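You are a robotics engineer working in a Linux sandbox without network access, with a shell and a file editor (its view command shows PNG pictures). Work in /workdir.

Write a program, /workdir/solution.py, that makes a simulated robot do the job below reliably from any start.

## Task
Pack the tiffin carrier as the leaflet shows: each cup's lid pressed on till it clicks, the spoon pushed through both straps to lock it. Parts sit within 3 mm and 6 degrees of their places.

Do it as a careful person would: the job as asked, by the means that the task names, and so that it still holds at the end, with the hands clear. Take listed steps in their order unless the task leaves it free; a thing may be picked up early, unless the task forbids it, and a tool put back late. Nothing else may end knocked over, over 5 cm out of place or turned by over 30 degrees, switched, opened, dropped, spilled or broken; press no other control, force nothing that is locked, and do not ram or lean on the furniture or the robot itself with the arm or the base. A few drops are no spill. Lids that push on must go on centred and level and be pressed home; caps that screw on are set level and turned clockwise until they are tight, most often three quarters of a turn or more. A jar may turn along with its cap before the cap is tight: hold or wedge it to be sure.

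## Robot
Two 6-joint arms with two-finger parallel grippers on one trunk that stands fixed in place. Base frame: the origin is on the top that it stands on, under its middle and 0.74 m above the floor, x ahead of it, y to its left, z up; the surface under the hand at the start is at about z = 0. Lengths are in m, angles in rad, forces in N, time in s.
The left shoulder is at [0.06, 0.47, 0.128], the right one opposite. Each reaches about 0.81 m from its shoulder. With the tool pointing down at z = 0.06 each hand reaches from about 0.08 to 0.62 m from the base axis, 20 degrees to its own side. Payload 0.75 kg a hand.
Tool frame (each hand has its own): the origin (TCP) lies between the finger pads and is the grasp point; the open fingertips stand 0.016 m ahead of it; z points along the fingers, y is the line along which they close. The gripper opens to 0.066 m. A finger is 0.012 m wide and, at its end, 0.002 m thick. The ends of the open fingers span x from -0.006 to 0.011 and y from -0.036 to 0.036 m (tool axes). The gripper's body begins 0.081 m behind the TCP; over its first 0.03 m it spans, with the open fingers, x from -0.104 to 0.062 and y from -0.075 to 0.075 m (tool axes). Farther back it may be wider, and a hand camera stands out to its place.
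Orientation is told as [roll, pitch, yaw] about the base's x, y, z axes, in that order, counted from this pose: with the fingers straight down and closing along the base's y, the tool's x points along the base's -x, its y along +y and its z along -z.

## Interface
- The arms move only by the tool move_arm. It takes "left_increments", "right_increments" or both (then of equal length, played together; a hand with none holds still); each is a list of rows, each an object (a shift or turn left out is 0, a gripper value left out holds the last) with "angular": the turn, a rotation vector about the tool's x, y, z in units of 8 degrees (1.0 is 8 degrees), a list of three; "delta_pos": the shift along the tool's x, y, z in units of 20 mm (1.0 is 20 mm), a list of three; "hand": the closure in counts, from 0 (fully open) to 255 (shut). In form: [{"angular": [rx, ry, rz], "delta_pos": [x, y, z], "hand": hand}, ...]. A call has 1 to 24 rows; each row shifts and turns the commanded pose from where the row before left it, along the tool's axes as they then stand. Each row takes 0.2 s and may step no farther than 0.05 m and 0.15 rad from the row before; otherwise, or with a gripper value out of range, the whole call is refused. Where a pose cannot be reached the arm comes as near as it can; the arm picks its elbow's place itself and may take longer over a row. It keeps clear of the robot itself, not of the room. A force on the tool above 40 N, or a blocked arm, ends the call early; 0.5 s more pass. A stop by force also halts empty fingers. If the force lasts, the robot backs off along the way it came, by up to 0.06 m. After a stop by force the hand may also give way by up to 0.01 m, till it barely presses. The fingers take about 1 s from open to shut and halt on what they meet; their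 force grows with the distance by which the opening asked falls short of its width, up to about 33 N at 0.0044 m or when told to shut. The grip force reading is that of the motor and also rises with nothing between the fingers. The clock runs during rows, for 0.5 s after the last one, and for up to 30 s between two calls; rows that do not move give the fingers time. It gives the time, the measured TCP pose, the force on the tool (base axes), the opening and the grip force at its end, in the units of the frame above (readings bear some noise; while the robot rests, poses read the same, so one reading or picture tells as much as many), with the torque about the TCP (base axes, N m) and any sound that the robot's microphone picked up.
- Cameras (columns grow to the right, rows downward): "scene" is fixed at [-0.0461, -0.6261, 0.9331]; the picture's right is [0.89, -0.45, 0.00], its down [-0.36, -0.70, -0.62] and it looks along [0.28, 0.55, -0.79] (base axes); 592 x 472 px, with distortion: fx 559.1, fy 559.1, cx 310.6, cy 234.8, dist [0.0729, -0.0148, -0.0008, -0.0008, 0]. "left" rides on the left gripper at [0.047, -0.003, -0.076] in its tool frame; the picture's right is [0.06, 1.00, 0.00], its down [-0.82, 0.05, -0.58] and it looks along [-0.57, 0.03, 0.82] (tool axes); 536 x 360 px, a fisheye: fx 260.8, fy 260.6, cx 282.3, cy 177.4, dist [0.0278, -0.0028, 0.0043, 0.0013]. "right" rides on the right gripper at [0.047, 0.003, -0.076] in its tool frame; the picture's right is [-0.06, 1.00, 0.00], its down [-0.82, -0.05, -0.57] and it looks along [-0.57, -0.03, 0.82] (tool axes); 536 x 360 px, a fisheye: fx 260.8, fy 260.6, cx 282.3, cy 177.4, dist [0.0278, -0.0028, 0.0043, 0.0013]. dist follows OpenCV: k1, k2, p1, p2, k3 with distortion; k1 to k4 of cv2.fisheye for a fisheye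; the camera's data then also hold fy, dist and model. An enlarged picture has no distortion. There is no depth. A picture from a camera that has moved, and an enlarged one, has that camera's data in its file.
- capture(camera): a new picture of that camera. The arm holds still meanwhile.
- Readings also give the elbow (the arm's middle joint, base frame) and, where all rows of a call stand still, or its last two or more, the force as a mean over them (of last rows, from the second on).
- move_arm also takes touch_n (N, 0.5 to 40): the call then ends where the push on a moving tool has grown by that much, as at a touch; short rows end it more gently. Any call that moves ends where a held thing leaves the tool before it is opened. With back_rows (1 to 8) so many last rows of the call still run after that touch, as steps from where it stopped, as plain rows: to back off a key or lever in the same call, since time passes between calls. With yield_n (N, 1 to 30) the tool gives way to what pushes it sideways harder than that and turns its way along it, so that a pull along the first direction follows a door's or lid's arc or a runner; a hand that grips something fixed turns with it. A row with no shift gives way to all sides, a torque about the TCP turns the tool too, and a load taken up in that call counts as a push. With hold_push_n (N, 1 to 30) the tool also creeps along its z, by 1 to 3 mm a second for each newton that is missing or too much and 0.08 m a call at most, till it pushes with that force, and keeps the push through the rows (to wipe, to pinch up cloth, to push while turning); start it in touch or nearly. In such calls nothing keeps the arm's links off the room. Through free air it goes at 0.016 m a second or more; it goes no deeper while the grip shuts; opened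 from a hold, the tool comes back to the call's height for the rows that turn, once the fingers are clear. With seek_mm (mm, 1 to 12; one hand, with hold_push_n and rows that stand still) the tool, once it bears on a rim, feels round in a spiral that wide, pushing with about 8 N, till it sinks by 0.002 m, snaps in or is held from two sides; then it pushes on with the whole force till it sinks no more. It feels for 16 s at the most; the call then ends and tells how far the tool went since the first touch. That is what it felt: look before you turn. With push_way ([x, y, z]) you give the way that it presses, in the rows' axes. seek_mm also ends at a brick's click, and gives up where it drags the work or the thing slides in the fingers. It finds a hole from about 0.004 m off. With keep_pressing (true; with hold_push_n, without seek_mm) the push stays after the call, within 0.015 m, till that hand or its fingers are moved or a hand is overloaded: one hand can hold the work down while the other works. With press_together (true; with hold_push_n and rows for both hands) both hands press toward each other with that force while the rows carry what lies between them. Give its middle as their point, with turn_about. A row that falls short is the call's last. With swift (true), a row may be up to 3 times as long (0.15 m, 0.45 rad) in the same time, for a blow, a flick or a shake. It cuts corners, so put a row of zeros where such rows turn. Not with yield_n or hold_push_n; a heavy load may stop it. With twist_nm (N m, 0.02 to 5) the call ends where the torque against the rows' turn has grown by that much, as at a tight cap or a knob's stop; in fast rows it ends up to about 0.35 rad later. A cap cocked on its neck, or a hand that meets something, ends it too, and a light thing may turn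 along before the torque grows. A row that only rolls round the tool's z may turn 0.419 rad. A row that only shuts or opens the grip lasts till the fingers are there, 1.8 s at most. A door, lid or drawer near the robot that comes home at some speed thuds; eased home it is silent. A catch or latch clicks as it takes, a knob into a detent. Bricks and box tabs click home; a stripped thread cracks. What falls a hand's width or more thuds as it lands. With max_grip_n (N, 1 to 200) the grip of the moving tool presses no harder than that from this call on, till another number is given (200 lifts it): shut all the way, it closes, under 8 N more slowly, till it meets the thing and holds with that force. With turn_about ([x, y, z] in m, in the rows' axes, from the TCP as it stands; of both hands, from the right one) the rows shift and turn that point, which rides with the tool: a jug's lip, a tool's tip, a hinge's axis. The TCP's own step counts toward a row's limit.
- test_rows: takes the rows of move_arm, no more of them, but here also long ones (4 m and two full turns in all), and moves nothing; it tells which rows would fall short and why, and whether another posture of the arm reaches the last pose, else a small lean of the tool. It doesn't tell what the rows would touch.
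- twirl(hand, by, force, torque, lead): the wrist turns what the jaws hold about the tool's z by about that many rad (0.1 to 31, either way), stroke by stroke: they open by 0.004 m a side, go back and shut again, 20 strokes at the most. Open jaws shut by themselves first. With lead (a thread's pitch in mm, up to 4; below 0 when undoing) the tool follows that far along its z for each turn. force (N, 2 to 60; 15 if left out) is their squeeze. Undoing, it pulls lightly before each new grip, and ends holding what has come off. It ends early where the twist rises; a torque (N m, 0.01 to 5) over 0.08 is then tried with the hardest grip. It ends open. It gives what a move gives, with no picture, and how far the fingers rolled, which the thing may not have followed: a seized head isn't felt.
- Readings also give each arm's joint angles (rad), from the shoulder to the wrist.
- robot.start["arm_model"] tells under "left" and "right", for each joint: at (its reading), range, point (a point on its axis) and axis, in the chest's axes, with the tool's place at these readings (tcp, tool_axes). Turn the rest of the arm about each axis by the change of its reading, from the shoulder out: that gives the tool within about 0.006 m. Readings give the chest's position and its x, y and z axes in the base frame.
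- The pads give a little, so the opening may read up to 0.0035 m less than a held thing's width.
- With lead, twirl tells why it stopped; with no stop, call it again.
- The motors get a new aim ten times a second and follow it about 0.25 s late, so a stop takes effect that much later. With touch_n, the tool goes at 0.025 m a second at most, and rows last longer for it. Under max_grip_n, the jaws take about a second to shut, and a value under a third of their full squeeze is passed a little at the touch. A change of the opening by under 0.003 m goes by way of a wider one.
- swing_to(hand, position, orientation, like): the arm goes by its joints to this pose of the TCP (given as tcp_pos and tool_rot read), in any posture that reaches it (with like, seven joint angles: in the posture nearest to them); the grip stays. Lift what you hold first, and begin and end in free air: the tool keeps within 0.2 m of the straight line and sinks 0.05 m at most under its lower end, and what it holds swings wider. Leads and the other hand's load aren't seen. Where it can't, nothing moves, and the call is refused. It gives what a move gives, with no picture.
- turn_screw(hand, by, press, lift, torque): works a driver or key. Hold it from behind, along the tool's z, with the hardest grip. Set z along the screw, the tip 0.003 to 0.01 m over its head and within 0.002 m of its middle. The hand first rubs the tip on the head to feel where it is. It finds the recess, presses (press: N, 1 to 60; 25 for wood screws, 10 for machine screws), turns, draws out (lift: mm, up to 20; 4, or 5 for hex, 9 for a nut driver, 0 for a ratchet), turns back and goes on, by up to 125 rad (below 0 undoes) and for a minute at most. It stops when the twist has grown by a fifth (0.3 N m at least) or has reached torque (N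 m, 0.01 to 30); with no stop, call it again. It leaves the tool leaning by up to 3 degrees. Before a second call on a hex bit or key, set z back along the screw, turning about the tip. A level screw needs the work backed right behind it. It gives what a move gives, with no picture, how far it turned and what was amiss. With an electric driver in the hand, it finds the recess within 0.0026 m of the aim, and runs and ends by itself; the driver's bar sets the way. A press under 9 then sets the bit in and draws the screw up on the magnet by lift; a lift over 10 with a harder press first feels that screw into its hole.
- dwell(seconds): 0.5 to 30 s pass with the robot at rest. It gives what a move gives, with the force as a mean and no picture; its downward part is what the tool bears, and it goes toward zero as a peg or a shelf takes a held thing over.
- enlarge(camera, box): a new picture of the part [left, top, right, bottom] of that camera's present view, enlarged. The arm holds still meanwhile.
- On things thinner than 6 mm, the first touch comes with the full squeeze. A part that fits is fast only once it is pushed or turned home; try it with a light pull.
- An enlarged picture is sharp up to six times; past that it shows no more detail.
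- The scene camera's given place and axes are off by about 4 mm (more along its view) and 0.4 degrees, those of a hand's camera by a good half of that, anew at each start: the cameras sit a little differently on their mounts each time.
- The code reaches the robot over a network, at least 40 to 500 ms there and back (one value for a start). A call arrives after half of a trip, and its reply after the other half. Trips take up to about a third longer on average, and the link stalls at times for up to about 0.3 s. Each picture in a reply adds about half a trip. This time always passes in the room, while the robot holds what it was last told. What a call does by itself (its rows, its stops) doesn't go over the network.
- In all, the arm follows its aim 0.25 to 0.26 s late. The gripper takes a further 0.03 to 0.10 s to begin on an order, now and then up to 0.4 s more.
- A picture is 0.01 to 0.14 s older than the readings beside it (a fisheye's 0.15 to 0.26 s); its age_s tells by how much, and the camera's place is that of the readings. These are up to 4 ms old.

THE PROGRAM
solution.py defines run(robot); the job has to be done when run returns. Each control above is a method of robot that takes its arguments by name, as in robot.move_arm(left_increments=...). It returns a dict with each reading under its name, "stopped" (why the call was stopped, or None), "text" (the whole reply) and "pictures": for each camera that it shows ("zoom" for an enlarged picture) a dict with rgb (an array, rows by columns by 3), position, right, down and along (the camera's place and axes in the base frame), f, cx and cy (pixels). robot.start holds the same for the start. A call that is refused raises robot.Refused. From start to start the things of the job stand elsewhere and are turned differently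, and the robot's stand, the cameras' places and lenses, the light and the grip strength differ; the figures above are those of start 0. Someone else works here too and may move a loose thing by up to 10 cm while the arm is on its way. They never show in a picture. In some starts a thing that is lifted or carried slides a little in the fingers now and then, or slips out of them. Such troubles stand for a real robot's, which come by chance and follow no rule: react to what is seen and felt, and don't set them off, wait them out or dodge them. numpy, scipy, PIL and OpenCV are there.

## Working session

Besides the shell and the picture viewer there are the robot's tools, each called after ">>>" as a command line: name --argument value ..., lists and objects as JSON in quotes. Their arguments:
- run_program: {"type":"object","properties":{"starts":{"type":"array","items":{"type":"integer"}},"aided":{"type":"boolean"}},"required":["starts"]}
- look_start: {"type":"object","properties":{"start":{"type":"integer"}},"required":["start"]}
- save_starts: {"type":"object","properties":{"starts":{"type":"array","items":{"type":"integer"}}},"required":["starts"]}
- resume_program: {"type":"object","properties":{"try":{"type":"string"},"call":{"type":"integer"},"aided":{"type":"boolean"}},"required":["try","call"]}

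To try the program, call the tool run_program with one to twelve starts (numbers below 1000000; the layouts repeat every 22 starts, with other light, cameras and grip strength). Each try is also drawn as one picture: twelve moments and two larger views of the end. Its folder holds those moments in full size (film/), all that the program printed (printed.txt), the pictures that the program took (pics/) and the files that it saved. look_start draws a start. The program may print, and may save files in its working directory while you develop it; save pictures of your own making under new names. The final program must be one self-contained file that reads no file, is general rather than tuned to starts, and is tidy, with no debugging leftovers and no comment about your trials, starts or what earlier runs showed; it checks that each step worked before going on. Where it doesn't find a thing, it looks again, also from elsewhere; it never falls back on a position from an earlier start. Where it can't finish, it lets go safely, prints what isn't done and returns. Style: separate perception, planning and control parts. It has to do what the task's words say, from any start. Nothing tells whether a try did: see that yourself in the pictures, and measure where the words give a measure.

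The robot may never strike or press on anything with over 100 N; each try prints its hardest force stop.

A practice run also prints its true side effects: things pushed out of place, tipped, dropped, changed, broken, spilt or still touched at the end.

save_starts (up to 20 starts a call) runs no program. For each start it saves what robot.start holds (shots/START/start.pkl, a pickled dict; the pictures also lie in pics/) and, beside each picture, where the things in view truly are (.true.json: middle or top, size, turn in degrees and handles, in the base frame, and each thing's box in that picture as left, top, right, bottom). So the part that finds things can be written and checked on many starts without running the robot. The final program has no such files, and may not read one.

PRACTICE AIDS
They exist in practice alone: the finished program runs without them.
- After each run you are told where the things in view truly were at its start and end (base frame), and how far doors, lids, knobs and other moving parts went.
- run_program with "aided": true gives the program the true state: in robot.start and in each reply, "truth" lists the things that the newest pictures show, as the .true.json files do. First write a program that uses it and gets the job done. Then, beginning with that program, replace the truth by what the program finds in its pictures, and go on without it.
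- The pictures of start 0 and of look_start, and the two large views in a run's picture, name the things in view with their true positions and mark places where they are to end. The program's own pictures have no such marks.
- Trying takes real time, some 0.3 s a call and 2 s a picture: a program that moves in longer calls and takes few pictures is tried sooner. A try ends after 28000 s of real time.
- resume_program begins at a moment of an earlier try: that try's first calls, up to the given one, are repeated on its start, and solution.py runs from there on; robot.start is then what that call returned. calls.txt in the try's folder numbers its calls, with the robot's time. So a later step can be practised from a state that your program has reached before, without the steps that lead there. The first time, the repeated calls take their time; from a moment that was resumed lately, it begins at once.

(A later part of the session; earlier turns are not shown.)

```bash
cd /workdir && cat src/70_control.py
```

```text
# ======================================================================================
# Control
# ======================================================================================

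FAST, STEADY, SLOW = 0.17, 0.06, 0.03


class Arm:
    """Drives a limb. A joint rests off its command by its droop and trails it by its friction."""

    FRICTION = np.array([[3, 9, 8, 2.5, 4.5, 2.5], [0, 1.8, 0, 0, 0, 0]]) * 1e-3
    DROOP = np.array([[0, 3.5, 0, 0, 1.5, 0], [0, 3, 1.7, 8, 4, 0]]) * 1e-3
    COMPLIANCE = np.array([7, 4.2, 2, 25, 12, 60]) * 1e-3

    def __init__(self, robot, world, limb):
        self.robot, self.world, self.limb = robot, world, limb
        self.aim = limb.reckoned(limb.joints)
        self.trims = {way: np.zeros(6) for way in (-1, 1)}
        self.reply, self.clicked = robot.start, False

    def call(self, control, **arguments):
        try:
            self.reply = control(**arguments)
        except self.robot.Refused as refusal:
            raise Setback(f"a move was refused: {refusal}") from refusal
        self.clicked |= any(sound in str(self.reply.get("heard")) for sound in ("snap", "click"))
        for limb in self.world.limbs.values():
            before = limb.joints
            limb.read(self.reply)
            self.world.unsettle(limb, 0.002 * np.sqrt(abs(limb.joints - before)))
        if self.reply["stopped"]:
            self.aim = self.limb.reckoned(self.limb.joints)
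            trouble = Setback if "left the tool" in self.reply["stopped"] else Blocked
            raise trouble(f"the arm {self.reply['stopped']}")

    def play(self, rows, opening, **options):
        if opening is not None:
            rows[0]["hand"] = int(round(255 * (1 - opening / FULL_OPENING)))
        for chunk in np.array_split(rows, -(-len(rows) // 24)):
            self.call(self.robot.move_arm, **{self.limb.name + "_increments": list(chunk)}, **options)

    def command(self, joints, ways, push=0 * UP):
        """The joint command that holds these readings, each joint moving one way or resting."""
        held = self.world.held_by(self.limb)
        forces = [(2, PAD, -push)] + ([(2, held.local[:3, 3], -UP * WEIGHTS[held.kind])] if held else [])
        load = gravity_torques(joints)
        trim = (self.trims[1] * (1 + ways) + self.trims[-1] * (1 - ways)) / 2
        return (joints + trim + ways * (self.FRICTION[0] + self.FRICTION[1] * abs(load))
                - self.DROOP[0] - self.DROOP[1] * load - self.COMPLIANCE * joint_torques(joints, forces))

    def send(self, commands, opening=None):
        """Plays joint commands as rows; the robot keeps its last aim between calls."""
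        rows = []
        for goal in map(self.limb.reckoned, commands):
            start, delta = self.aim, difference(goal, self.aim)
            count = int(max(norm(delta[:3]) / 0.048, norm(delta[3:]) / 0.145)) + 1
            for k in range(count):
                aim = nudged(start, delta * (k + 1) / count)
                step = inverse(self.aim) @ aim
                rows.append({"delta_pos": (step[:3, 3] / 0.02).tolist(),
                             "angular": (vector_of(step[:3, :3]) / (8 * DEG)).tolist()})
                self.aim = aim
        self.play(rows, opening)

    def regain_aim(self):
        """Sets the robot's aim anew, as it shifts it by itself near its body; a straight elbow is bent up."""
        name, joints = self.limb.name, self.limb.joints
        posture = list(self.reply[name + "_joint angles"])
        if posture[3] < 0.33:
            joints = bent(joints, 1.1)
            posture[1::2] = joints[[1, 2, 4]].tolist()
        aim = self.limb.reckoned(self.command(joints, 0))
        angles = Rotation.from_matrix(aim[:3, :3] @ TOOL_DOWN).as_euler("xyz")
        with suppress(Setback):
            self.call(self.robot.swing_to, hand=name, position=aim[:3, 3].tolist(),
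                      orientation=angles.tolist(), like=posture)
            self.aim = aim

    def paced(self, path, speed):
        """One joint vector for each row of a path, starting and ending softly."""
        tools = [self.limb.reckoned(joints) for joints in path]
        deltas = np.array([difference(b, a) for a, b in zip(tools, tools[1:])])
        effort = np.cumsum(np.r_[0, np.maximum(norm(deltas[:, :3]), 0.3 * norm(deltas[:, 3:])) + 1e-9])
        count = int(effort[-1] / (0.2 * speed) + min(2, effort[-1] / 0.01)) + 1
        rates = np.minimum(2.5, np.minimum(np.arange(count), np.arange(count)[::-1]) + 1)
        marks = np.cumsum(rates) / rates.sum() * effort[-1]
        return list(np.array([np.interp(marks, effort, column) for column in np.transpose(path)]).T)

    def follow(self, legs, speed, free=True, opening=None):
        """Follows joint paths, leading each joint by its friction; in free air it learns the lead."""
        commands, last = [], self.limb.joints
        for path in legs:
            rows = self.paced([last] + path, speed)
            moves = np.ptp([last] + rows, axis=0) > 0.0012
            for joints in rows:
                ways, last = np.sign(joints - last) * moves, joints
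                commands.append(self.command(joints, ways))
        self.send(commands + commands[-1:] + [self.command(last, 0)], opening)
        if free and abs(last - self.limb.joints).max() > 0.025:
            self.regain_aim()
        elif free:
            for way, trim in self.trims.items():
                trim += 0.3 * (ways == way) * np.clip(last - self.limb.joints, -0.008, 0.008)
                trim.clip(-0.015, 0.015, out=trim)

    def slide(self, goal, speed=STEADY, free=True, opening=None):
        path = straight(self.limb, self.limb.pose(), goal)
        if abs(np.diff([self.limb.joints] + path, axis=0)).max() > 0.6:
            raise Setback("the arm cannot go straight there")
        self.follow([path], speed, free, opening)

    def settle(self, goal, points, tolerance, direction=UP, free=True):
        """Tries until these points of the tool are within the tolerance (mm, across and along)."""
        for _ in range(5):
            if (deviation(self.limb.pose(), goal, points, direction) < np.multiply(tolerance, MM)).all():
                break
            self.slide(goal, SLOW, free)

    def press(self, goal, push):
        """Aims at the goal while the fingertips push with this force."""
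        joints = self.limb.solve(goal)
        ways = np.clip((self.limb.solve(pose(unit(push) * MM) @ goal) - joints) / 0.001, -1, 1)
        start = joints_for(inverse(self.limb.shoulder) @ self.aim)
        self.send(np.linspace(start, self.command(joints, ways, push), 4)[1:])

    def relax(self):
        self.send([self.command(self.limb.joints, 0)])

    def grip(self, opening, force=FULL_SQUEEZE):
        self.play([{}], opening, max_grip_n=force)
```

```bash
cd /workdir && cat src/60_planning.py
```

```text
# ======================================================================================
# Planning: grasps and seats
# ======================================================================================

FRAME_FLOOR, TIER_PITCH, TIER_FLOOR, LID_SEAT, STRAP_TOP, CUP_RADIUS = 5, 56, 6, 27, 203.3, 32.9
CUP_BEARINGS = 90 * DEG, 210 * DEG, 330 * DEG
HOVER = 70 * MM
FINE, FAIR = (1.2, 2.5), (2.2, 4)


class Grasp:
    """The tool's pose in a part's axes, and the openings that hold it (at the least), take it and let it go."""

    def __init__(self, tool, least, width, opening, release, cost=0, force=FULL_SQUEEZE):
        self.tool, self.least, self.width, self.opening, self.release = tool, least, width, opening, release
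        self.cost, self.force = cost, force


def lookout(thing, tool):
    """From where the hand looks at a thing before it takes it there; a tier's lugs have to show."""
    return pose(HOVER * np.r_[-tool[:2, 2], 1]) @ tool @ pose([50 * MM * (thing.kind in TIERS), 0, 0])


def pinch(point, bearing, lean, roll):
    """The tool pose that closes along the bearing, its pads reaching down to the point."""
    rot = rot_z((bearing - 90) * DEG) @ rot_x(roll * DEG) @ rot_y(lean * DEG) @ TOOL_DOWN
    pad = np.multiply(point, MM) + UP * PAD_RADIUS * (abs(rot[2, 0]) + abs(rot[2, 2]))
    return pose(pad - rot @ PAD, rot)


def both_ways(*angles):
    return [0] + [side * angle for angle in angles for side in (-1, 1)]


def grasps_for(thing):
    """Leaning and rolling cost something, and so does a poor view of the part from the hand's camera.

    Fingers that lean far would slide off the spoon's tapered neck, so they take its bowl.
    If they close at a slant, they squeeze gently lest it turns on edge. At the steepest slant
    it does so anyway; it can then be carried to the table, where it falls back upright.
    """
    def family(point, bearings, leans, sizes, cost=0, roll=0, force=FULL_SQUEEZE):
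        return [Grasp(pinch(point, bearing, lean, roll), *np.multiply(sizes, MM),
                      cost + abs(lean) / 15 * (1 + cost * bool(roll)), force)
                for bearing in bearings for lean in leans]

    steep = np.array(both_ways(15, 28, 38, 45, 50, 54))
    back, forth = steep[steep <= 0], steep[steep > 0]
    if thing.kind == "lid":
        options = family((0, 0, 9.8), [0], steep, (7.4, 12.4, 30, 20))
    elif thing.kind in ROUND:
        options = (family((26, 0, 23.5), [0, 180], [0, -12, -24], (1.3, 2.8, 16, 8))
                   + family((26, 0, 23.5), [0, 180], [12, 24], (1.3, 2.8, 16, 8), 1)
                   + family((0, 0, 17), [0], back, (48.5, 53.5, 66, 66), 0.3)
                   + family((0, 0, 17), [0], forth, (48.5, 53.5, 66, 66), 2))
    elif thing.kind == "cover":
        options = [grasp for roll in both_ways(14)
                   for grasp in family((0, 0, 37.5), [0], steep[:9], (3.6, 8.1, 30, 24), abs(roll) / 5, roll)]
    elif thing.kind == "spoon":
        options = []
        for roll in both_ways(7, 12, 15, 17, 18.5, 20, 28):
            slant, force = min(19, (roll / 5) ** 2), 10 if 0 < abs(roll) <= 20 else FULL_SQUEEZE
            neck, bowl = (0.8, 0.8) if abs(roll) >= 15 else (8, 26.5)
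            for bearing, leans, cost in (-90, back, slant), (-90, forth, slant + 8), (90, steep, slant + 8):
                slight = leans[abs(leans) < 20]
                options += family((62, 0, -8), [bearing], slight, (neck, 13, 32, 28), cost, roll, force)
                if abs(roll) <= 20:
                    options += family((96, 0, -9.5), [bearing], leans, (bowl, 31.5, 48, 44), cost + 2, roll, force)
    else:
        floor = 46 if thing.kind == "rice tier" else 39
        options = [grasp for angle in both_ways(15, 30) for grasp in
                   family(rot_z(angle * DEG) @ [0, 62.7, floor], [90 + angle, angle - 90],
                          both_ways(12, 24), (1.5, 3.3, 18, 10), abs(angle) / 15)]
    return sorted(options, key=lambda grasp: grasp.cost)


def symmetries(thing):
    count = 24 if thing.kind in ROUND else 1 if thing.kind == "spoon" else 2
    return [pose(rot=rot_z(2 * np.pi * k / count)) for k in range(count)]


class Seat:
    """Where a part goes, on a base or on the table (None).

    Its way holds the part's poses from its place back to free air; the robot looks at each
    of these stations, and has an aim for how near it comes (mm, across and along the way).
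    If it snags, it feels for the opening along the tight direction. The part is pressed on
    with the forces in turn and has to end within the play. A part that clicks onto its base
    then goes on to another seat, and takes the base along.
    """

    LEEWAY = 4.5 * MM

    def __init__(self, base, place, stations, axis=UP, forces=(2,), play=(4, 4), tight=0 * UP, then=None):
        self.base, self.forces, self.play, self.then = base, forces, np.multiply(play, MM), then
        self.way = [place @ pose(np.multiply(offset, MM if np.ndim(offset) else axis * MM)) for offset in stations]
        self.aims, self.tight = list(stations.values()), tight

    def pose(self, station=0):
        return base_of(self.base) @ self.way[station]

    def poses(self):
        return [self.pose(station) for station in range(len(self.way))]

    def direction(self):
        return unit(self.pose(1)[:3, 3] - self.pose()[:3, 3])

    def nearest_turn(self, thing):
        """The turn that leaves the thing looking the same and best lines its axes up with the seat."""
        angle = yaw_of(inverse(thing.pose()) @ self.pose())
        step = 2 * np.pi / len(symmetries(thing))
        return pose(rot=rot_z(angle if thing.kind in ROUND else step * round(angle / step)))

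    def miss(self, thing, station=0):
        return deviation(thing.pose() @ self.nearest_turn(thing), self.pose(station), thing.shape.skin,
                         self.direction())

    def station_of(self, thing):
        """The station at which the thing is, or None if it is off the way."""
        misses = np.array([self.miss(thing, station) for station in range(len(self.way))])
        station = int(norm(misses).argmin())
        return station if (misses[station] < [8 * MM, 35 * MM]).all() else None

    def snags(self, tool, goal, points):
        """Whether these points of the tool are beside the goal or lag behind it; being ahead does no harm."""
        lag = (carry(tool, points) - carry(goal, points)) @ self.direction()
        return max(deviation(tool, goal, points, self.direction())[0], lag.max()) > self.LEEWAY

    def slant(self, thing):
        """How far the thing leans in the tight direction, as it does where its other side is caught."""
        return (inverse(self.pose()) @ thing.pose())[:2, 2] @ self.tight[:2]

    def holds(self, thing):
        centred = deviation(thing.pose(), self.pose(), [0 * UP], self.direction())[0] < 2.2 * MM
        return thing.bearer is self.base and not self.then and centred and (self.miss(thing) < self.play).all()


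class Stroke(Seat):
    """The way on which the spoon's tail comes down beside a thing and sweeps it along an arc."""

    LEEWAY = 10 * MM

    def __init__(self, thing, yaw, length, radius):
        def swept(share):
            return pivot @ pose(rot=rot_z(-share * length / radius)) @ pose(-AHEAD * radius * MM)

        pivot = pose(levelled(thing.pose(), 0)[:3, 3], rot_z(yaw)) @ pose(AHEAD * radius * MM)
        offsets = [(0, -behind * np.sign(length), up) for behind, up in ((20, 0), (28, 0), (30, 0), (42, 0), (42, 55))]
        super().__init__(None, pose(UP * 14 * MM, rot_y(-8 * DEG)) @ pose(AHEAD * 80 * MM),
                         dict.fromkeys(offsets, (3, 5)), forces=())
        self.way = [swept(share) @ place for share, place in zip((1, 2 / 3, 1 / 3, 0, 0), self.way)]
        self.track = [swept(share) for share in np.linspace(0, 1, 8)]


def tier_seat(frame, level):
    """A tier slips in between the straps from the side; then its lugs go down over their tips."""
    height = FRAME_FLOOR + level * TIER_PITCH
    top = STRAP_TOP - height
    between = [top - depth for depth in (125, 67, 48, 35) if top - depth > 14]
    stations = {0: FINE, **dict.fromkeys([7, *between, top - 24, (0, 28, top - 20), (0, 28, top + 10)], FAIR)}
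    return Seat(frame, pose(UP * height * MM), stations, forces=(3,), tight=AHEAD)


def cover_seat(frame):
    stations = {0: FAIR, 7: FAIR, 16: FAIR, 27: FINE, 40: FAIR}
    return Seat(frame, pose(UP * (FRAME_FLOOR + 3 * TIER_PITCH) * MM), stations, forces=(3,), tight=AHEAD)


def cup_place(bearing):
    return pose(rot_z(bearing) @ [CUP_RADIUS, 0, TIER_FLOOR] * MM)


def cup_seat(dish, bearing):
    return Seat(dish, cup_place(bearing), {0: FINE, 6: FINE, 20: FAIR, 37: FAIR, 68: FAIR})


def lid_seat(cup, dish, bearing):
    """A lid keeps off the dish's rim on its way down. Once it is on, the cup is set right by it."""
    closed = Seat(dish, raised(cup_place(bearing), LID_SEAT * MM), {0: FINE, 5: FINE, 37: FAIR, 68: FAIR})
    inward = {tuple(rot_z(bearing) @ offset): FAIR for offset in ((-4, 0, 17), (-5, 0, 40))}
    return Seat(cup, pose(UP * LID_SEAT * MM), {0: (2.2, 4.5), 8: FINE, **inward}, forces=(4, 7, 11, 15),
                then=closed)


def spoon_seat(frame, side):
    """The blade passes the middle of the first slot and dips a little toward the cover."""
    line = pose(rot=rot_z(side)) @ pose([67.5 * MM, 0, 185 * MM], rot_y(-0.6 * DEG))
    guided = 3, 4
    stations = {0: (3.5, 0.9), 8: guided, 20: guided, 30: FAIR, 45: FAIR, 90: guided, 135: guided, 153: guided,
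                163: FINE, 185: FAIR}
    return Seat(frame, line @ pose([-39.8 * MM, 0, 0]), stations, axis=AHEAD, forces=(), play=(7, 2.2),
                tight=-1.8 * UP)


def table_seat(thing, x, y, yaw):
    lying = raised(SPOON_ON_TABLE, MM) if thing.kind == "spoon" else pose()
    return Seat(None, pose([x, y, 0], rot_z(yaw)) @ lying, {0: (4, 4), 8: (4, 4), 45: (4, 4)})


# ======================================================================================
# Planning: clearance, transfers and paths
# ======================================================================================

Transfer = namedtuple("Transfer", "cost limb grasp turn seat")
TOO_COSTLY, RELAY_COST = 44, 3
FREE_AIR, SAFE_HEIGHT, MOST_TILT = 0.02, 0.31, 8 * DEG


def gap_between(movers, obstacles, limit):
    """The least distance between two lists of placed shapes, or the limit if that is less."""
    centres = np.array([carry(place, shape.centre) for shape, place in obstacles])
    radii = np.array([shape.radius for shape, _ in obstacles])
    for shape, place in movers:
        for k in np.flatnonzero(norm(centres - carry(place, shape.centre)) < radii + shape.radius + limit):
            other, where = obstacles[k]
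            relative = inverse(where) @ place
            limit = other.gap_to(carry(relative, shape.skin), limit)
            limit = shape.gap_to(carry(inverse(relative), other.skin), limit)
            if limit <= 0:
                return 0
    return limit


def height_of(movers):
    return min((shape.skin @ place[2, :3]).min() + place[2, 3] for shape, place in movers)


def digging(tool, opening):
    """How far the fingers would reach into the table."""
    return max(0, -height_of(fingers_at(tool, opening)))


def gap_to_base(limb, palm):
    """The robot by itself keeps the palm well clear of the arm's base."""
    return gap_between([palm], [limb.base()], 80 * MM) - 40 * MM


def strain(joints):
    """What a posture costs: more near the joints' limits and with the arm stretched."""
    room = np.minimum(joints - JOINT_LOW, JOINT_HIGH - joints).min()
    if room < 0.03 or joints[2] < 0.48 or joints[4] < 0.2:
        return np.inf
    return (2 * max(0, 1 - room / 0.25) ** 2 + 8 * max(0, 1.15 - joints[2]) ** 2 + 40 * max(0, 0.62 - joints[2])
            + 4 * max(0, 0.6 - joints[4]) + 0.04 * joints[5] ** 2)


def bent(joints, elbow):
    """The posture drawn up and in until the elbow has that bend; a stretched arm feels forces that are not there."""
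    return joints + max(0, elbow - joints[2]) * np.array([0, -0.75, 1, 0, -0.25, 0])


def straight(limb, start, goal, step=4 * MM):
    """The joint path on which the tool goes straight from one pose to another."""
    delta = difference(goal, start)
    count = int(max(norm(delta[:3]) / step, norm(delta[3:]) / 0.05)) + 1
    return [limb.solve(nudged(start, delta * (k + 1) / count)) for k in range(count)]


class Planner:
    """Chooses arms, grasps, spots and paths in the world as it is known."""

    def __init__(self, world):
        self.world = world

    def obstacles(self, *movers):
        things = [thing for thing in self.world.things if not any(map(thing.goes_with, movers))]
        return self.world.fixtures() + [(thing.shape, thing.pose()) for thing in things]

    def overhang(self, points):
        """How far points lie beyond the part of the table on which the job's things were seen."""
        planes = self.world.ground.equations
        return max(0, (points[:, :2] @ planes[:, :2].T + planes[:, 2]).max())

    def crowding(self, limb, tools, opening, obstacles):
        """What it costs that the arm passes near things at these poses."""
        gap = 15 * MM
        for tool in tools:
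            upper, fore, palm, *fingers = limb.shapes(limb.solve(tool), opening)
            gap = min(height_of([fore, palm]), gap_between([fore, palm], obstacles, 2 * gap)) / 2
            gap = gap_between([upper, *fingers], obstacles, min(gap, gap_to_base(limb, palm)))
            if gap < 1.2 * MM:
                return np.inf
        return (9 * MM / gap - 0.6 + 0.5 * digging(tools[0], opening) / MM
                + 12 * self.overhang(carry(tools[0], PALM.skin[::12])))

    def stances(self, thing, places, taking):
        """A function of limb and grasp: the cost and the thing's turn that suit these places best."""
        obstacles, turns = self.obstacles(thing), symmetries(thing)

        @lru_cache(maxsize=None)
        def stance(limb, grasp):
            ways = [[place @ turn @ grasp.tool for place in places] for turn in turns]
            if taking:
                ways = [[tool, raised(tool, 25 * MM), lookout(thing, tool)] for tool, *_ in ways]
            strains = [max(strain(limb.true_joints(tool) - limb.errors[:6]) for tool in (way[0], way[-1]))
                       for way in ways]
            best = TOO_COSTLY, None
            for k in np.argsort(strains):
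                if strains[k] < best[0] - 0.2:
                    opening = grasp.opening if taking else grasp.release
                    cost = strains[k] + self.crowding(limb, ways[k], opening, obstacles)
                    best = (cost, turns[k]) if cost < best[0] else best
            return best
        return stance

    def cheapest(self, grasps, taking, putting, seat, bound):
        best = Transfer(bound, None, None, None, seat)
        for grasp, limb in itertools.product(grasps, self.world.limbs.values()):
            if grasp.cost < best.cost and grasp.cost + taking(limb, grasp)[0] < best.cost:
                cost = grasp.cost + taking(limb, grasp)[0] + putting(limb, grasp)[0]
                if cost < best.cost:
                    best = Transfer(cost, limb, grasp, taking(limb, grasp)[1], seat)
        return best

    def transfer(self, thing, seat, grasps):
        """The best way to bring a thing to a seat, or else to a spot from which that is easier.

        Fingers that are wide open find room only on the table, but only they can take a toppled cup.
        """
        taking = self.stances(thing, [thing.pose()], True)
        putting = self.stances(thing, seat.poses(), False)
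        slim = [grasp for grasp in grasps if grasp.release < FULL_OPENING]
        grasps = [grasp for grasp in grasps if not (grasp in slim and toppled(thing.pose()))]
        best = self.cheapest([grasp for grasp in grasps if grasp in slim], taking, putting, seat, TOO_COSTLY)
        for count, spot in enumerate(self.spots(thing)[:60] if best.cost > RELAY_COST + 3 else []):
            if count >= 8 and best.limb and thing.kind in ROUND:
                break
            resting = self.stances(thing, spot.poses(), True)
            first = self.cheapest(grasps, taking, resting, spot, best.cost - RELAY_COST)
            second = self.cheapest(slim, resting, putting, seat, best.cost - RELAY_COST - first.cost)
            if first.limb and second.limb:
                best = first._replace(cost=first.cost + second.cost + RELAY_COST)
        return best

    def effort(self, thing, places, taking=False, bound=TOO_COSTLY):
        """What it costs at the least to take a thing at these places, or to lead it along them."""
        stance = self.stances(thing, places, taking)
        return self.cheapest(grasps_for(thing), stance, lambda *_: (0, None), None, bound).cost

    def stroke(self, spoon, thing):
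        """The best stroke that brings a thing well within reach."""
        obstacles = self.obstacles(thing, spoon)
        best = TOO_COSTLY, None
        yaws, lengths = np.radians(both_ways(*range(10, 80, 10))) + np.pi, both_ways(80, 130, 180, 230)[1:]
        for yaw, length, radius in itertools.product(yaws, lengths, (250, 1000)):
            stroke = Stroke(thing, yaw, length, radius)
            movers = [(spoon.shape, place) for place in stroke.poses()] + [(thing.shape, p) for p in stroke.track]
            if gap_between(movers, obstacles, FREE_AIR) > FREE_AIR / 2:
                beyond = pose(1.025 * stroke.track[-1][:3, 3])
                cost = abs(length) / 100 + self.effort(thing, [beyond], True, best[0])
                cost += self.effort(spoon, stroke.poses(), False, best[0] - cost + 1)
                best = (cost, stroke) if cost < best[0] else best
        if best[1] is None:
            raise Unfinished(f"the {thing.kind} is out of reach")
        return best[1]

    def turn_for(self, thing, grasp, seat):
        """The turn at which a thing best goes to a seat as it sits in the hand, or None."""
        actual = Grasp(inverse(thing.local), grasp.least, grasp.width, grasp.opening, grasp.release)
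        return self.stances(thing, seat.poses(), False)(thing.bearer, actual)[1]

    def has_room(self, thing, grasp, seat):
        """Whether the hand can go all the way to a seat with the thing turned as it is."""
        limb, tools = thing.bearer, [place @ inverse(thing.local) for place in seat.poses()]
        return np.isfinite(sum(strain(limb.solve(tool)) for tool in tools)
                           + self.crowding(limb, tools, grasp.release, self.obstacles(thing)))

    def spots(self, thing):
        """Seats on free parts of the table; roomy ones near to both arms come first."""
        obstacles, options = self.obstacles(thing), []
        yaws = np.arange(0, 2 * np.pi / len(symmetries(thing)) - DEG, 30 * DEG)
        for x, y, yaw in itertools.product(np.arange(0.1, 0.56, 0.04), np.arange(-0.32, 0.6, 0.04), yaws):
            seat = table_seat(thing, x, y, yaw)
            if self.overhang(carry(seat.pose(), thing.shape.skin[::6])) == 0:
                gap = gap_between([(thing.shape, seat.pose())], obstacles, 3 * FREE_AIR)
                if gap > FREE_AIR:
                    reach = max(norm(limb.shoulder[:2, 3] - [x, y]) for limb in self.world.limbs.values())
                    options.append((reach - 2 * gap, seat))
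        return [seat for _, seat in sorted(options, key=lambda option: option[0])]

    def gauge(self, limb, opening=None):
        """A function of the joints: the gap between the limb with its load and all else."""
        others = [link for other in self.world.limbs.values() if other is not limb for link in other.shapes()]
        obstacles = self.obstacles(limb) + others
        carried = [(t.shape, inverse(limb.pose()) @ t.pose()) for t in self.world.things if t.goes_with(limb)]

        def gap(joints, floor=0):
            links = limb.shapes(joints, opening)
            load = [(shape, links[2][1] @ local) for shape, local in carried]
            least = min(height_of(links[1:] + load) - floor, gap_to_base(limb, links[2]),
                        gap_between(links[2:3] + load, links[:1], 2 * FREE_AIR))
            return min(gap_between(links[1:] + load, obstacles, least), 3 * gap_between(links[:1], obstacles, 0.01))
        return gap

    def rise(self, limb):
        """The joint path on which the tool goes up until it is in free air, or as free as it can get."""
        gap, path = self.gauge(limb), [limb.joints]
        while len(path) < 25 and gap(path[-1]) < 1.4 * FREE_AIR:
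            joints = bent(limb.solve(raised(limb.pose(path[-1]), 10 * MM)), min(0.7, limb.joints[2]))
            if np.isinf(strain(bent(joints, 0.7))):
                break
            path.append(joints)
        return path[1:1 + np.argmax([gap(joints) for joints in path])]

    def descent(self, limb):
        """How far the tool can go straight down until it or its load meets something."""
        gap = self.gauge(limb)
        return next((depth for depth in np.arange(0, 0.4, 2 * MM)
                     if gap(limb.solve(raised(limb.pose(), -depth))) <= 0), 0)

    def route(self, limb, goal, lowest):
        """Joint paths up and across to where a straight way leads on to the goal; a load stays upright."""
        held, gap = self.world.held_by(limb), self.gauge(limb)
        if self.overhang(np.array([limb.pose()[:3, 3], goal[:3, 3]])) > 0.08:
            lowest = SAFE_HEIGHT

        def upright(joints):
            if held is None or held.kind in ("lid", "spoon") or toppled(held.pose()):
                return joints
            place = limb.pose(joints) @ held.local
            excess = 1 - MOST_TILT / max(MOST_TILT, tilt_of(place))
            return limb.solve(nudged(place, excess * difference(levelled(place), place)) @ inverse(held.local))

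        def via(tool, elbow, radius, height):
            """The tool drawn up and in as far as that is easy; for the rest the whole arm tips back."""
            outward = (tool[:3, 3] - limb.shoulder[:3, 3]) * [1, 1, 0]
            shift = UP * max(0, max(lowest, height) - tool[2, 3]) - unit(outward) * max(0, norm(outward) - radius)
            for share in np.linspace(1, 0, 11):
                joints = limb.solve(pose(share * shift) @ tool)
                if strain(joints) < 4:
                    break
            joints = bent(joints, elbow)
            lacking = max(0, tool[2, 3] + shift[2] - limb.pose(joints)[2, 3])
            return joints - np.eye(6)[1] * min(0.5, lacking / norm(outward))

        def across(first, last):
            length = norm(limb.pose(last)[:3, 3] - limb.pose(first)[:3, 3])
            count = int(abs(last - first).max() / 0.05 + length / 0.025)
            return [upright(first + (last - first) * (k + 1) / (count + 1)) for k in range(count)] + [last]

        needs = [min(FREE_AIR, 0.7 * gap(end)) for end in (limb.joints, limb.solve(goal))]
        best = -0.6 * FREE_AIR, None
        heights = 0.1, 0.15, 0.2, 0.25, 0.28, 0.31, 0.34
        for swing, *option in itertools.product(both_ways(0.12), (0.85, 0), (1, 0.5, 0.4, 0.28), heights):
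            first, last = via(limb.pose(), *option), via(goal, *option) + swing * np.eye(6)[0]
            legs = [straight(limb, limb.pose(), limb.pose(first), 0.015), across(first, last),
                    straight(limb, limb.pose(last), goal, 0.015)]
            path = np.concatenate(legs)
            if (path < JOINT_LOW).any() or (path > JOINT_HIGH).any() or abs(np.diff(path, axis=0)).max() > 0.6:
                continue
            spare = 0
            for leg, need, floor in ((legs[1], FREE_AIR, 55 * MM), (legs[0], needs[0], 0), (legs[2], needs[1], 0)):
                for joints in leg:
                    if spare > best[0] and need > 0:
                        spare = min(spare, (gap(joints, floor) / need - 1) * FREE_AIR)
            best = (spare, legs[:2]) if spare > best[0] else best
            if spare == 0:
                break
        if best[1] is None:
            raise Setback("there is no free way for the arm")
        return best[1]
```

```bash
cd /workdir && cat src/50_finder.py src/55_tracker.py
```

```text
# ======================================================================================
# Perception: finding things whose place is not known
#
# A thing's level edges at a few heights are swept over the picture's edges as seen from
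# above. Each peak is then tested by its colour and by a fit of the whole outline.
# ======================================================================================

Sighting = namedtuple("Sighting", "score kind place fit")
TABLE = np.array([[-0.15, -0.7], [0.95, 1.0]])
RIMS = {"frame": [9.3, 5.2], "rice tier": [62], "empty tier": [62], "pickle cup": [32],
        "chutney cup": [32], "lid": [8.8], "cover": [9], "spoon": [0], "leaflet": [0, 260], "rack": [39, 190]}
SWEPT_YAWS = {"spoon": np.arange(0, 360, 4) * DEG, "leaflet": np.arange(-40, 40, 1) * DEG,
              "rack": np.arange(-40, 40, 1.5) * DEG}
IN_GLARE = {"rice tier": "empty tier", "pickle cup": "lid", "chutney cup": "lid"}
LUGGED = ("frame", "cover", *TIERS)
LUG_TURNS = [pose(rot=rot_z(yaw * DEG)) for yaw in (*range(0, 90, 2), *range(-90, 0, 2))]
FACES = {"rice tier": (45, 55), "empty tier": (45, 55), "pickle cup": (25, 24), "chutney cup": (25, 24),
         "lid": (22, 9), "cover": (55, 9), "frame": (55, 5), "rack": (22, 39.5)}


def peaks(scores, distance, count):
    """The columns and rows of the highest local maxima."""
    highest = cv2.dilate(scores, np.ones((2 * distance + 1,) * 2))
    rows, columns = np.nonzero((scores >= highest) & (scores > 0.08))
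    return np.c_[columns, rows][np.argsort(-scores[rows, columns])[:count]]


def disc(radius, height, least=0.0):
    """Points spread evenly over a level disc, or over its outer part."""
    share = np.linspace(least, 1, 90) ** 0.5
    angles = 2.4 * np.arange(90)
    return np.c_[radius * share * np.cos(angles), radius * share * np.sin(angles), 0 * share + height] * MM


class Search:
    """Looks for the missing things in one picture."""

    def __init__(self, eyes, picture):
        self.eyes, self.world, self.picture = eyes, eyes.world, picture
        self.camera = self.world.cameras[picture.camera].pose()

    def run(self, floor=0):
        """Takes in the best sightings first; each of them then hides the edges that it explains."""
        world, readings = self.world, []
        sightings = [self.sighting(kind, place) for kind in sorted({thing.kind for thing in world.missing})
                     for place in self.candidates(kind, floor) if self.has_colour(kind, place)]
        for _, kind, place, _ in sorted((s for s in sightings if s.score > 0), key=lambda s: -s.score):
            wanted = [thing for thing in world.missing if thing.kind == kind]
            rivals = self.rivals(kind, place)
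            again = wanted and all(t.kind == IN_GLARE.get(kind) for t in rivals) and self.verify(kind, place, rivals)
            if again and again.score > 0:
                world.missing += rivals
                thing = min(wanted, key=lambda t: norm(t.pose()[:3, 3] - place[:3, 3]))
                height, tilt = (6, 2) if kind == "spoon" else (0.1, 0.05)
                world.find(thing, place, spread(200, height, tilt, 1 if kind in ROUND else 30))
                readings.append(self.eyes.reading(again.fit, thing))
        if readings:
            world.update(*stacked(readings))

    def pixels(self, points):
        return self.picture.lens.project(carry(inverse(self.camera), points))

    def from_above(self, height):
        """The picture's edge points, with normals and weights, as if they all lay at this height."""
        picture, eye = self.picture, self.camera[:3, 3]
        rays = [picture.lens.rays(spots) @ self.camera[:3, :3].T
                for spots in (picture.spots, picture.spots + picture.normals[:, ::-1] * [1, -1])]
        spots, ahead = (eye[:2] + ray[:, :2] * (height - eye[2]) / np.minimum(ray[:, 2:], -1e-3) for ray in rays)
        return spots, unit(ahead - spots)[:, ::-1] * [1, -1], picture.weights

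    def candidates(self, kind, floor):
        shape, yaws = SHAPES[kind], SWEPT_YAWS.get(kind, [0])
        if kind == "spoon":
            floor += (SPOON_ON_TABLE[2, 3] + SPOON_ON_REST[2, 3]) / 2
        cell = 3.5 * MM if kind in SWEPT_YAWS else max(1.6 * MM, shape.high[1] / 30)
        solids = [s for s in shape.solids if s.drawn and (kind in SWEPT_YAWS or isinstance(s, Tube))]
        samples = np.concatenate([solid.edges(3 * cell) for solid in solids])
        layers = [(EdgeMap(*self.from_above(floor + height * MM), *TABLE, cell),
                   samples[(abs(samples[:, 0, 2] - height * MM) < 1.5 * MM) & (abs(samples[:, 1, 2]) < 0.1)])
                  for height in RIMS[kind]]
        best = best_yaw = 0
        for yaw in yaws:
            turned = [(edges, rim[::1 + len(rim) // 70] @ rot_z(yaw).T) for edges, rim in layers]
            scores = np.mean([edges.sweep(rim[:, 0, :2], np.cross(rim[:, 1], UP)) for edges, rim in turned], axis=0)
            best, best_yaw = np.maximum(best, scores), np.where(scores > best, yaw, best_yaw)
        return [pose([*(TABLE[0] + cell * np.array([u, v])), floor], rot_z(best_yaw[v, u]))
                for u, v in peaks(best, 4, 8 if kind in SWEPT_YAWS else 60 if kind in ROUND else 16)]

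    def colour(self, points):
        """Redness, yellowness and brightness, as logarithms; glare leaves only a part in full colour."""
        points = unscreened(points[:, None], self.picture, self.camera, self.eyes.screens(self.picture))[:, 0]
        if len(points) < 10:
            return np.full(3, np.nan)
        red, green, blue = sample(self.picture.rgb, self.pixels(points)).T + 4
        return np.log([*np.percentile([red / green, green / blue], 90, axis=1), np.median(red + green + blue)])

    def has_colour(self, kind, place):
        if kind not in FACES:
            return True
        red, yellow, bright = self.colour(carry(place, disc(*FACES[kind])))
        if kind == "rack":
            return red > 0.1
        if kind == "pickle cup":
            return red > 0.2
        if kind == "chutney cup":
            return red < 0 and yellow > 0.32
        if kind == "rice tier":
            return 0 < red < 0.45 and yellow > 0.34
        grey = abs(red) < 0.17 and yellow < 0.3
        return grey and (kind != "lid" or bright > self.colour(carry(place, disc(55, 0, 0.5)))[2] + 0.15)

    def rivals(self, kind, place):
        """The known things that leave no room for this one."""
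        core = carry(place, SHAPES[kind].centre + 0.8 * (SHAPES[kind].skin - SHAPES[kind].centre))
        return [thing for thing in self.world.known()
                if thing.bearer is None and thing.shape.gap_to(carry(inverse(thing.pose()), core), MM) <= 0]

    def sighting(self, kind, place):
        """The best score and place among the likeliest turns; a cup that was lost may lie on its side."""
        turns, lost = [pose()], {thing.kind for thing in self.world.lost()}
        if kind in LUGGED:
            scores = self.lug_scores(kind, place, [])
            tops = np.flatnonzero((scores >= np.roll(scores, 1)) & (scores >= np.roll(scores, -1)))
            turns = [LUG_TURNS[k] for k in tops[np.argsort(-scores[tops])[:3]]]
        elif SHAPES[kind] is CUP and kind in lost and self.verify(kind, place).score <= 0:
            turns = [pose(rot=rot_z(yaw * DEG)) @ CUP_ON_SIDE for yaw in range(0, 360, 24)]
        return max((self.verify(kind, place @ turn) for turn in turns), key=lambda sighting: sighting.score)

    def lug_scores(self, kind, place, screens):
        """How well the picture bears out the lugs or straps at each of the turns."""
        picture, shape = self.picture, SHAPES[kind]
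        fittings = [solid for solid in shape.solids if isinstance(solid, Hull)]
        pixel = norm(carry(place, shape.centre) - self.camera[:3, 3]) / picture.lens.focal[0]
        centre, reach = self.pixels(carry(place, shape.centre)), 1.6 * shape.radius / pixel
        edges = EdgeMap(picture.spots, picture.normals, picture.weights, centre - reach, centre + reach,
                        max(1, (2.5 if kind == "frame" else 1.2) * MM / pixel))

        def support(option):
            eye = carry(inverse(option), self.camera[:3, 3])
            samples = unscreened(placed(shape.outline(eye, 3 * MM, False, fittings), option),
                                 picture, self.camera, screens)
            spots, ahead = (self.pixels(samples[:, 0] + samples[:, 1] * d) for d in (0, MM))
            return (edges.support(spots, (ahead - spots)[:, ::-1] * [1, -1]) - 0.05).sum()

        return np.array([support(place @ turn) for turn in LUG_TURNS])

    def verify(self, kind, place, rivals=()):
        """How well the picture bears out a thing there (above zero if it does), with the fitted place."""
        screens = self.eyes.screens(self.picture, rivals, 2 * MM)
        samples, share = visible_outline(SHAPES[kind], place, self.picture, self.camera, screens)
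        if len(samples) < 16 or share < 0.4:
            return Sighting(-1, kind, place, None)
        doubt, least, weight = ((spread(3, 6, 2, 2), 0.33, 0.4) if kind == "rack"
                                else (spread(10, 0.1, 0.5, 8), 0.76, 0.2) if toppled(place)
                                else (spread(3, 0.1, 0.5, 2), 0.55, 0.2))
        fit = Fit(self.picture, self.camera, samples, place[:3, 3], doubt)
        telling = fit.hits[carry(inverse(place), samples[:, 0])[:, 0] > (41 * MM if kind == "spoon" else -1)]
        quality = min(fit.quality, 1.2 * telling.sum() / max(20, len(telling)))
        score = quality - least - weight * (1 - share)
        return Sighting(score, kind, nudged(place, fit.delta * [1, 1, 0, 0, 0, 1]), fit)


# ======================================================================================
# Perception: keeping track of things that may have moved
# ======================================================================================

SLID, NUDGED, TIPPED = spread(2, 0.1, 0.1, 0.5), spread(3, 0.1, 0.1, 3), spread(3, 2, 2.5, 3)
SHOVED, MOVED = spread(12, 0.1, 0.1, 8), spread(45, 0.1, 0.1, 15)


def slip_of(thing):
    """How far a held thing may slide and turn between the pads."""
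    shift = lever(thing.pose()[:3, 3] - carry(thing.bearer.pose(), PAD)) @ axes_of(thing.bearer)
    return shift @ np.diag(np.square([2 * MM, 0.5 * MM, 2 * MM, 4 * DEG, 4 * DEG, 2.5 * DEG])) @ shift.T


def play_of(part):
    """How far a part of the stack may slide at a touch."""
    return SLID / 25 if part.kind in (*TIERS, "cover") else SLID


def distance(thing, place):
    return norm(thing.pose()[:2, 3] - place[:2, 3])


class Tracker:
    """Checks that things are where the world model has them."""

    def __init__(self, eyes):
        self.eyes, self.world = eyes, eyes.world
        self.frame = next(thing for thing in self.world.missing if thing.kind == "frame")

    def take_bearings(self, picture, *without):
        """Refines the camera's pose together with the poses of the things on the table."""
        for thing in sorted(self.world.known(), key=lambda t: distance(t, picture.read_pose)):
            if thing.bearer is None and thing not in without:
                self.eyes.measure([picture], thing)

    def take_stock(self, picture):
        """Looks for what is missing; a thing that was lost may have pushed others aside."""
        self.take_bearings(picture)
        for thing in self.world.lost():
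            self.review(picture, thing.pose(), thing, reach=0.3)
        Search(self.eyes, picture).run()

    def review(self, picture, place, without, reach=0.15):
        """Checks the things around a place; one that is not seen counts as moved if it shows up elsewhere."""
        world = self.world
        unseen = [thing for thing in world.known()
                  if thing.bearer is None and thing not in (without, self.frame) and distance(thing, place) < reach
                  and self.eyes.measure([picture], thing, NUDGED) is False]
        if unseen:
            world.missing += unseen
            Search(self.eyes, picture).run()
            world.missing = [thing for thing in world.missing if thing not in unseen]

    def recognise(self, picture, thing):
        """Makes sure of a thing that is about to be taken; the scene camera has the second word."""
        eyes = self.eyes
        if not (eyes.measure([picture], thing, NUDGED, SHOVED)
                or eyes.measure([eyes.scene_picture(thing)], thing, NUDGED, least=0.65)):
            self.world.lose(thing)
            raise Setback("it is not where it was")
        if thing.kind == "spoon":
            self.lay_flat(thing)

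    def lay_flat(self, spoon):
        """A spoon that seems to lie about flat on its rest or on the table does so exactly."""
        below, (_, rest) = levelled(spoon.pose(), 0), self.world.clutter[0]
        place = below @ (SPOON_ON_REST if deviation(below, rest, SPOON_REST.skin)[0] < 30 * MM else SPOON_ON_TABLE)
        if deviation(spoon.pose(), place, [0 * UP, 80 * MM * AHEAD])[1] < 6 * MM:
            self.world.pin(spoon, place, spread(50, 0.7, 0.4, 50))

    def check_lugs(self, tier, slack, *pictures):
        """From afar a tier's lugs are easily mistaken; close pictures settle where they are."""
        eyes, scores = self.eyes, np.zeros(len(LUG_TURNS))
        close_up = eyes.scene_picture(tier)
        for picture in (*pictures, close_up) if eyes.measure([close_up], tier, slack) else pictures:
            scores += Search(eyes, picture).lug_scores(tier.kind, tier.pose(), eyes.screens(picture, [tier]))
        if scores.max() > scores[[-2, -1, 0, 1, 2]].max() + (0.5 if pictures else 1.3):
            tier.turn(LUG_TURNS[scores.argmax()])
            self.world.loosen(tier, spread(1, 0, 0, 3))
            raise Setback("its lugs are elsewhere than they seemed")

    def check_frame(self, *pictures):
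        """Follows the frame with all that is in it; tells whether it seems to stand upright."""
        world, frame = self.world, self.frame
        before = frame.pose()
        world.loosen(frame, NUDGED / 200)
        gone = self.eyes.measure(pictures, frame, NUDGED, TIPPED, SHOVED, MOVED) is False
        tilt = tilt_of(frame.pose())
        if tilt > 0.2 * DEG:
            world.loosen(frame, TIPPED)
            world.pin(frame, levelled(frame.pose(), 0), spread(50, 0.1, 0.05, 50))
        if gone and not any(thing.kind in TIERS and distance(thing, before) < 50 * MM
                            and thing.pose()[2, 3] < frame.shape.high[2] for thing in world.things):
            world.lose(frame)
            raise Setback("the frame is not where it was")
        if distance(frame, before) > 15 * MM:
            raise Setback("the frame has been moved")
        return tilt < 1.2 * DEG and not gone

    def neighbours(self, thing, seat):
        """The other parts that sit in the frame at about the seat's height."""
        return [part for part in self.world.things
                if part is not self.frame and part.goes_with(self.frame) and not part.goes_with(thing)
                and part.bearer.kind != "lid" and abs(part.pose()[2, 3] - seat.pose()[2, 3]) < 40 * MM]

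    def follow(self, pictures, thing):
        """Measures a thing that is held or was just let go; tells whether it is there.

        While it is held, a hidden thing counts as there, and so does a spoon that stands on edge.
        """
        held = isinstance(thing.bearer, Limb)
        if held and thing.kind == "spoon" and thing.bearer.opening < 7.5 * MM:
            return True
        slack = slip_of(thing) if held else TIPPED
        self.world.loosen(thing, slack / 200)
        seen = self.eyes.measure(pictures, thing, slack, 9 * slack)
        return held if seen is None else seen

    def watch(self, limb, thing, seat):
        """Looks with two cameras at a thing near its seat; tells whether both are in order."""
        eyes = self.eyes
        shown = [thing, self.frame] if seat.base else [thing]
        pictures = [eyes.hand_picture(limb), eyes.scene_picture(*shown)]
        self.take_bearings(pictures[0], *shown)
        seen = self.follow(pictures, thing)
        steady = seat.base is None or self.check_frame(*pictures)
        for part in self.neighbours(thing, seat) if seat.base else []:
            eyes.measure(pictures, part, play_of(part))
        if seat.base and thing.kind == "spoon" and thing.bearer is limb:
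            self.sight_tip(thing)
        return seen and steady

    def sight_tip(self, spoon):
        """The slots leave the spoon's tip little room, so close-ups have the last word on where it is."""
        pictures = self.eyes.close_ups(spoon.bearer, carry(spoon.pose(), SPOON_TIP))
        self.eyes.measure(pictures, self.frame, SLID)
        self.world.loosen(spoon, slip_of(spoon) / 25)
        self.eyes.measure(pictures, spoon, slip_of(spoon) / 4)

    def join(self, lid, seat, slack):
        """Takes in that a lid is fast on its cup, which may have moved within the slack."""
        self.world.loosen(seat.base, slack)
        self.world.pin(lid, seat.pose(), spread(0.2, 0.4, 0.5, 50), seat.base)
        self.world.hand_over(seat.base, lid)

    def cup_hangs(self, limb, lid, seat):
        """Tells whether the cup hangs under the lifted lid rather than stands where it stood."""
        def evidence(picture):
            samples = eyes.outline(picture, cup)[0]
            samples = samples[samples[:, 0, 2] < lid.pose()[2, 3] - 8 * MM]
            return len(samples) > 10 and (eyes.match(picture, cup, samples, SLID / 4).quality - 0.55) * len(samples)

        eyes, cup, scores = self.eyes, seat.base, []
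        pictures = [eyes.hand_picture(limb), eyes.scene_picture(lid, self.frame)]
        self.follow(pictures, lid)
        for local in inverse(cup.bearer.pose()) @ lid.pose() @ inverse(seat.way[0]), cup.local:
            cup.local = local
            scores.append(sum(map(evidence, pictures)))
        if scores[0] > scores[1] + 15:
            self.join(lid, seat, spread(10, 100, 10, 0))
        return cup.bearer is lid

    def see_off(self, limb, thing, seat):
        """Looks at a thing that was let go; if it stands about level on its support, it does so exactly."""
        world = self.world
        world.loosen(thing, TIPPED / 4)
        for part in [self.frame, *self.neighbours(thing, seat)] if seat.base else []:
            world.loosen(part, play_of(part) / 9)
        if not (self.watch(limb, thing, seat) or self.watch(limb, thing, seat)):
            raise Setback("it is not seen where it was put")
        thing.turn(seat.nearest_turn(thing))
        if seat.forces and deviation(raised(thing.pose(), 2 * MM), seat.pose(), thing.shape.skin)[1] < 6 * MM:
            nested = seat.base is self.frame and seat.miss(thing)[0] < 6 * MM
            world.pin(thing, seat.pose(), spread(0.6 if nested else 50, 0.3, 0.15, 50), seat.base)
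```

```bash
cd /workdir && ls runs | tail -14; for d in runs/036*201* runs/036*219*; do echo $d; grep -n 'SETBACK\|INJECT\|== plan\|Not fin' $d/dev.txt | cut -c1-200 | tail -32; cat $d/printed.txt | tail; done
```

```text
035_start207
035_start209
036_start198
036_start199
036_start200
036_start201
036_start203
036_start205
036_start208
036_start210
036_start211
036_start213
036_start214
036_start219
runs/036_start201
9: 21    34 == plan rice tier at [275. 528.] by left cost 0.5/0.0 w 3 lean -0 cpu 0
27: 40    70 ## INJECTED rice tier carry 29 47 [321.5 408.8 311.6]
29: 41    71 ** SETBACK -
31: 42    72 ** SETBACK it has slipped out of the fingers
34: 43    72 == plan rice tier at [328. 452.] by left cost 0.3/0.0 w 3 lean -0 cpu 0
41: 48    78 ** SETBACK its lugs are elsewhere than they seemed
42: 48    78 == plan rice tier at [328. 453.] by left cost 0.3/0.0 w 3 lean -0 cpu 0
104:100   139 == plan empty tier at [469. 472.] by left cost 0.3/0.0 w 3 lean -0 cpu 0
149:141   195 ## INJECTED empty tier lead 7 7 [407.6 260.8 194.1]
151:142   196 ** SETBACK -
159:149   209 ** SETBACK it has slipped out of the fingers
174:155   220 == plan empty tier at [351. 285.] by left cost 0.7/0.0 w 3 lean -0 cpu 0
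205:180   248 == plan pickle cup at [495. 304.] by left cost 3.2/0.8 w 3 lean -12 cpu 1
259:220   301 == plan pickle cup at [273. 149.] by left cost 3.0/1.6 w 3 lean -24 cpu 1
283:241   341 ## INJECTED pickle cup lead 16 16 [329.2 249.  177.4]
285:242   342 ** SETBACK -
288:244   347 ** SETBACK it has slipped out of the fingers
320:267   380 == plan pickle cup at [ 608. -542.] by right cost 10.7/0.0 w 3 lean 0 RELAY [180. -40.] cpu 3
328:274   396 ** SETBACK it is not where it was
340:299   436 == plan pickle cup NONE cpu 0
342:299   436 == plan spoon at [545.  70.] by right cost 7.9/4.5 w 32 lean -38 RELAY [ 463. -411.] cpu 1
379:336   520 ** SETBACK the arm stopped in row 8 (right hand): the held thing left the tool; the commanded pose is now the measured one
382:338   524 ** SETBACK it has slipped out of the fingers
inj rice tier carry 0.31
inj empty tier lead 0.19
inj pickle cup lead 0.18
pickle cup: it is not where it was
spoon: the arm stopped in row 8 (right hand): the held thing left the tool; the commanded pose is now the measured one
Not finished: the spoon is nowhere to be seen. Not packed: pickle cup, pickle cup, lid, lid, lid, empty tier, chutney cup, chutney cup, chutney cup, lid, lid, lid, cover, spoon.
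runs/036_start219
123:114   148 ** SETBACK it has slipped out of the fingers
124:115   148 == plan empty tier at [486. 441.] by left cost 0.3/0.0 w 3 lean -0 cpu 0
126:116   150 ** SETBACK the arm stopped in row 1 (left hand): the held thing left the tool; the commanded pose is now the measured one
127:116   150 == plan empty tier at [486. 441.] by left cost 0.3/0.0 w 3 lean -0 cpu 0
135:122   160 ** SETBACK its lugs are elsewhere than they seemed
136:122   160 == plan empty tier at [486. 441.] by left cost 0.4/0.0 w 3 lean 0 cpu 0
200:175   216 == plan pickle cup at [353. 368.] by left cost 3.3/0.8 w 3 lean -12 cpu 1
217:191   240 ## INJECTED pickle cup carry 10 20 [345.8 384.4 277.6]
219:192   241 ** SETBACK -
221:193   242 ** SETBACK it has slipped out of the fingers
226:194   242 == plan pickle cup at [350. 400.] by left cost 3.3/0.8 w 3 lean -12 cpu 1
278:232   288 == plan pickle cup at [341. 236.] by left cost 3.1/1.6 w 3 lean -24 cpu 1
340:271   337 == plan pickle cup at [421. 112.] by left cost 3.2/1.6 w 3 lean -24 cpu 1
408:309   389 == plan lid at [129.  61.] by left cost 1.3/0.0 w 12 lean 0 cpu 0
480:350   440 == plan lid at [297.  48.] by left cost 1.6/1.0 w 12 lean -15 cpu 0
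554:390   490 == plan lid at [558. 235.] by left cost 1.8/1.0 w 12 lean -15 cpu 0
627:430   539 == plan empty tier at [581. 709.] by left cost 0.1/0.0 w 3 lean -0 cpu 0
644:446   567 ## INJECTED empty tier carry 13 29 [490.  529.7 296.7]
646:447   568 ** SETBACK -
648:448   568 ** SETBACK it has slipped out of the fingers
650:449   568 == plan empty tier at [549. 618.] by left cost 0.1/0.0 w 3 lean 0 cpu 0
728:498   620 == plan chutney cup at [222. 142.] by left cost 0.2/0.0 w 3 lean -0 cpu 0
783:539   666 == plan chutney cup at [434. 262.] by left cost 0.1/0.0 w 3 lean -0 cpu 0
799:554   691 ## INJECTED chutney cup carry 19 22 [202.6 326.4 284.7]
801:555   692 ** SETBACK -
803:556   693 ** SETBACK it has slipped out of the fingers
804:557   693 == plan chutney cup at [329. 284.] by left cost 0.3/0.0 w 3 lean 0 cpu 0
864:597   741 == plan chutney cup at [429.  23.] by left cost 2.1/0.8 w 3 lean -12 cpu 1
897:621   780 ## INJECTED chutney cup lead 8 8 [155.6 312.3 199.7]
899:622   780 ** SETBACK -
903:625   786 ** SETBACK it has slipped out of the fingers
906:631   797 == plan chutney cup NONE cpu 0
inj empty tier carry 0.28
empty tier: the arm stopped in row 1 (left hand): the held thing left the tool; the commanded pose is now the measured one
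inj pickle cup carry 0.28
inj empty tier carry 0.30
inj chutney cup carry 0.28
inj chutney cup lead 0.20
Not finished: the chutney cup is out of reach. Not packed: chutney cup, lid, lid, lid, cover, spoon.
```

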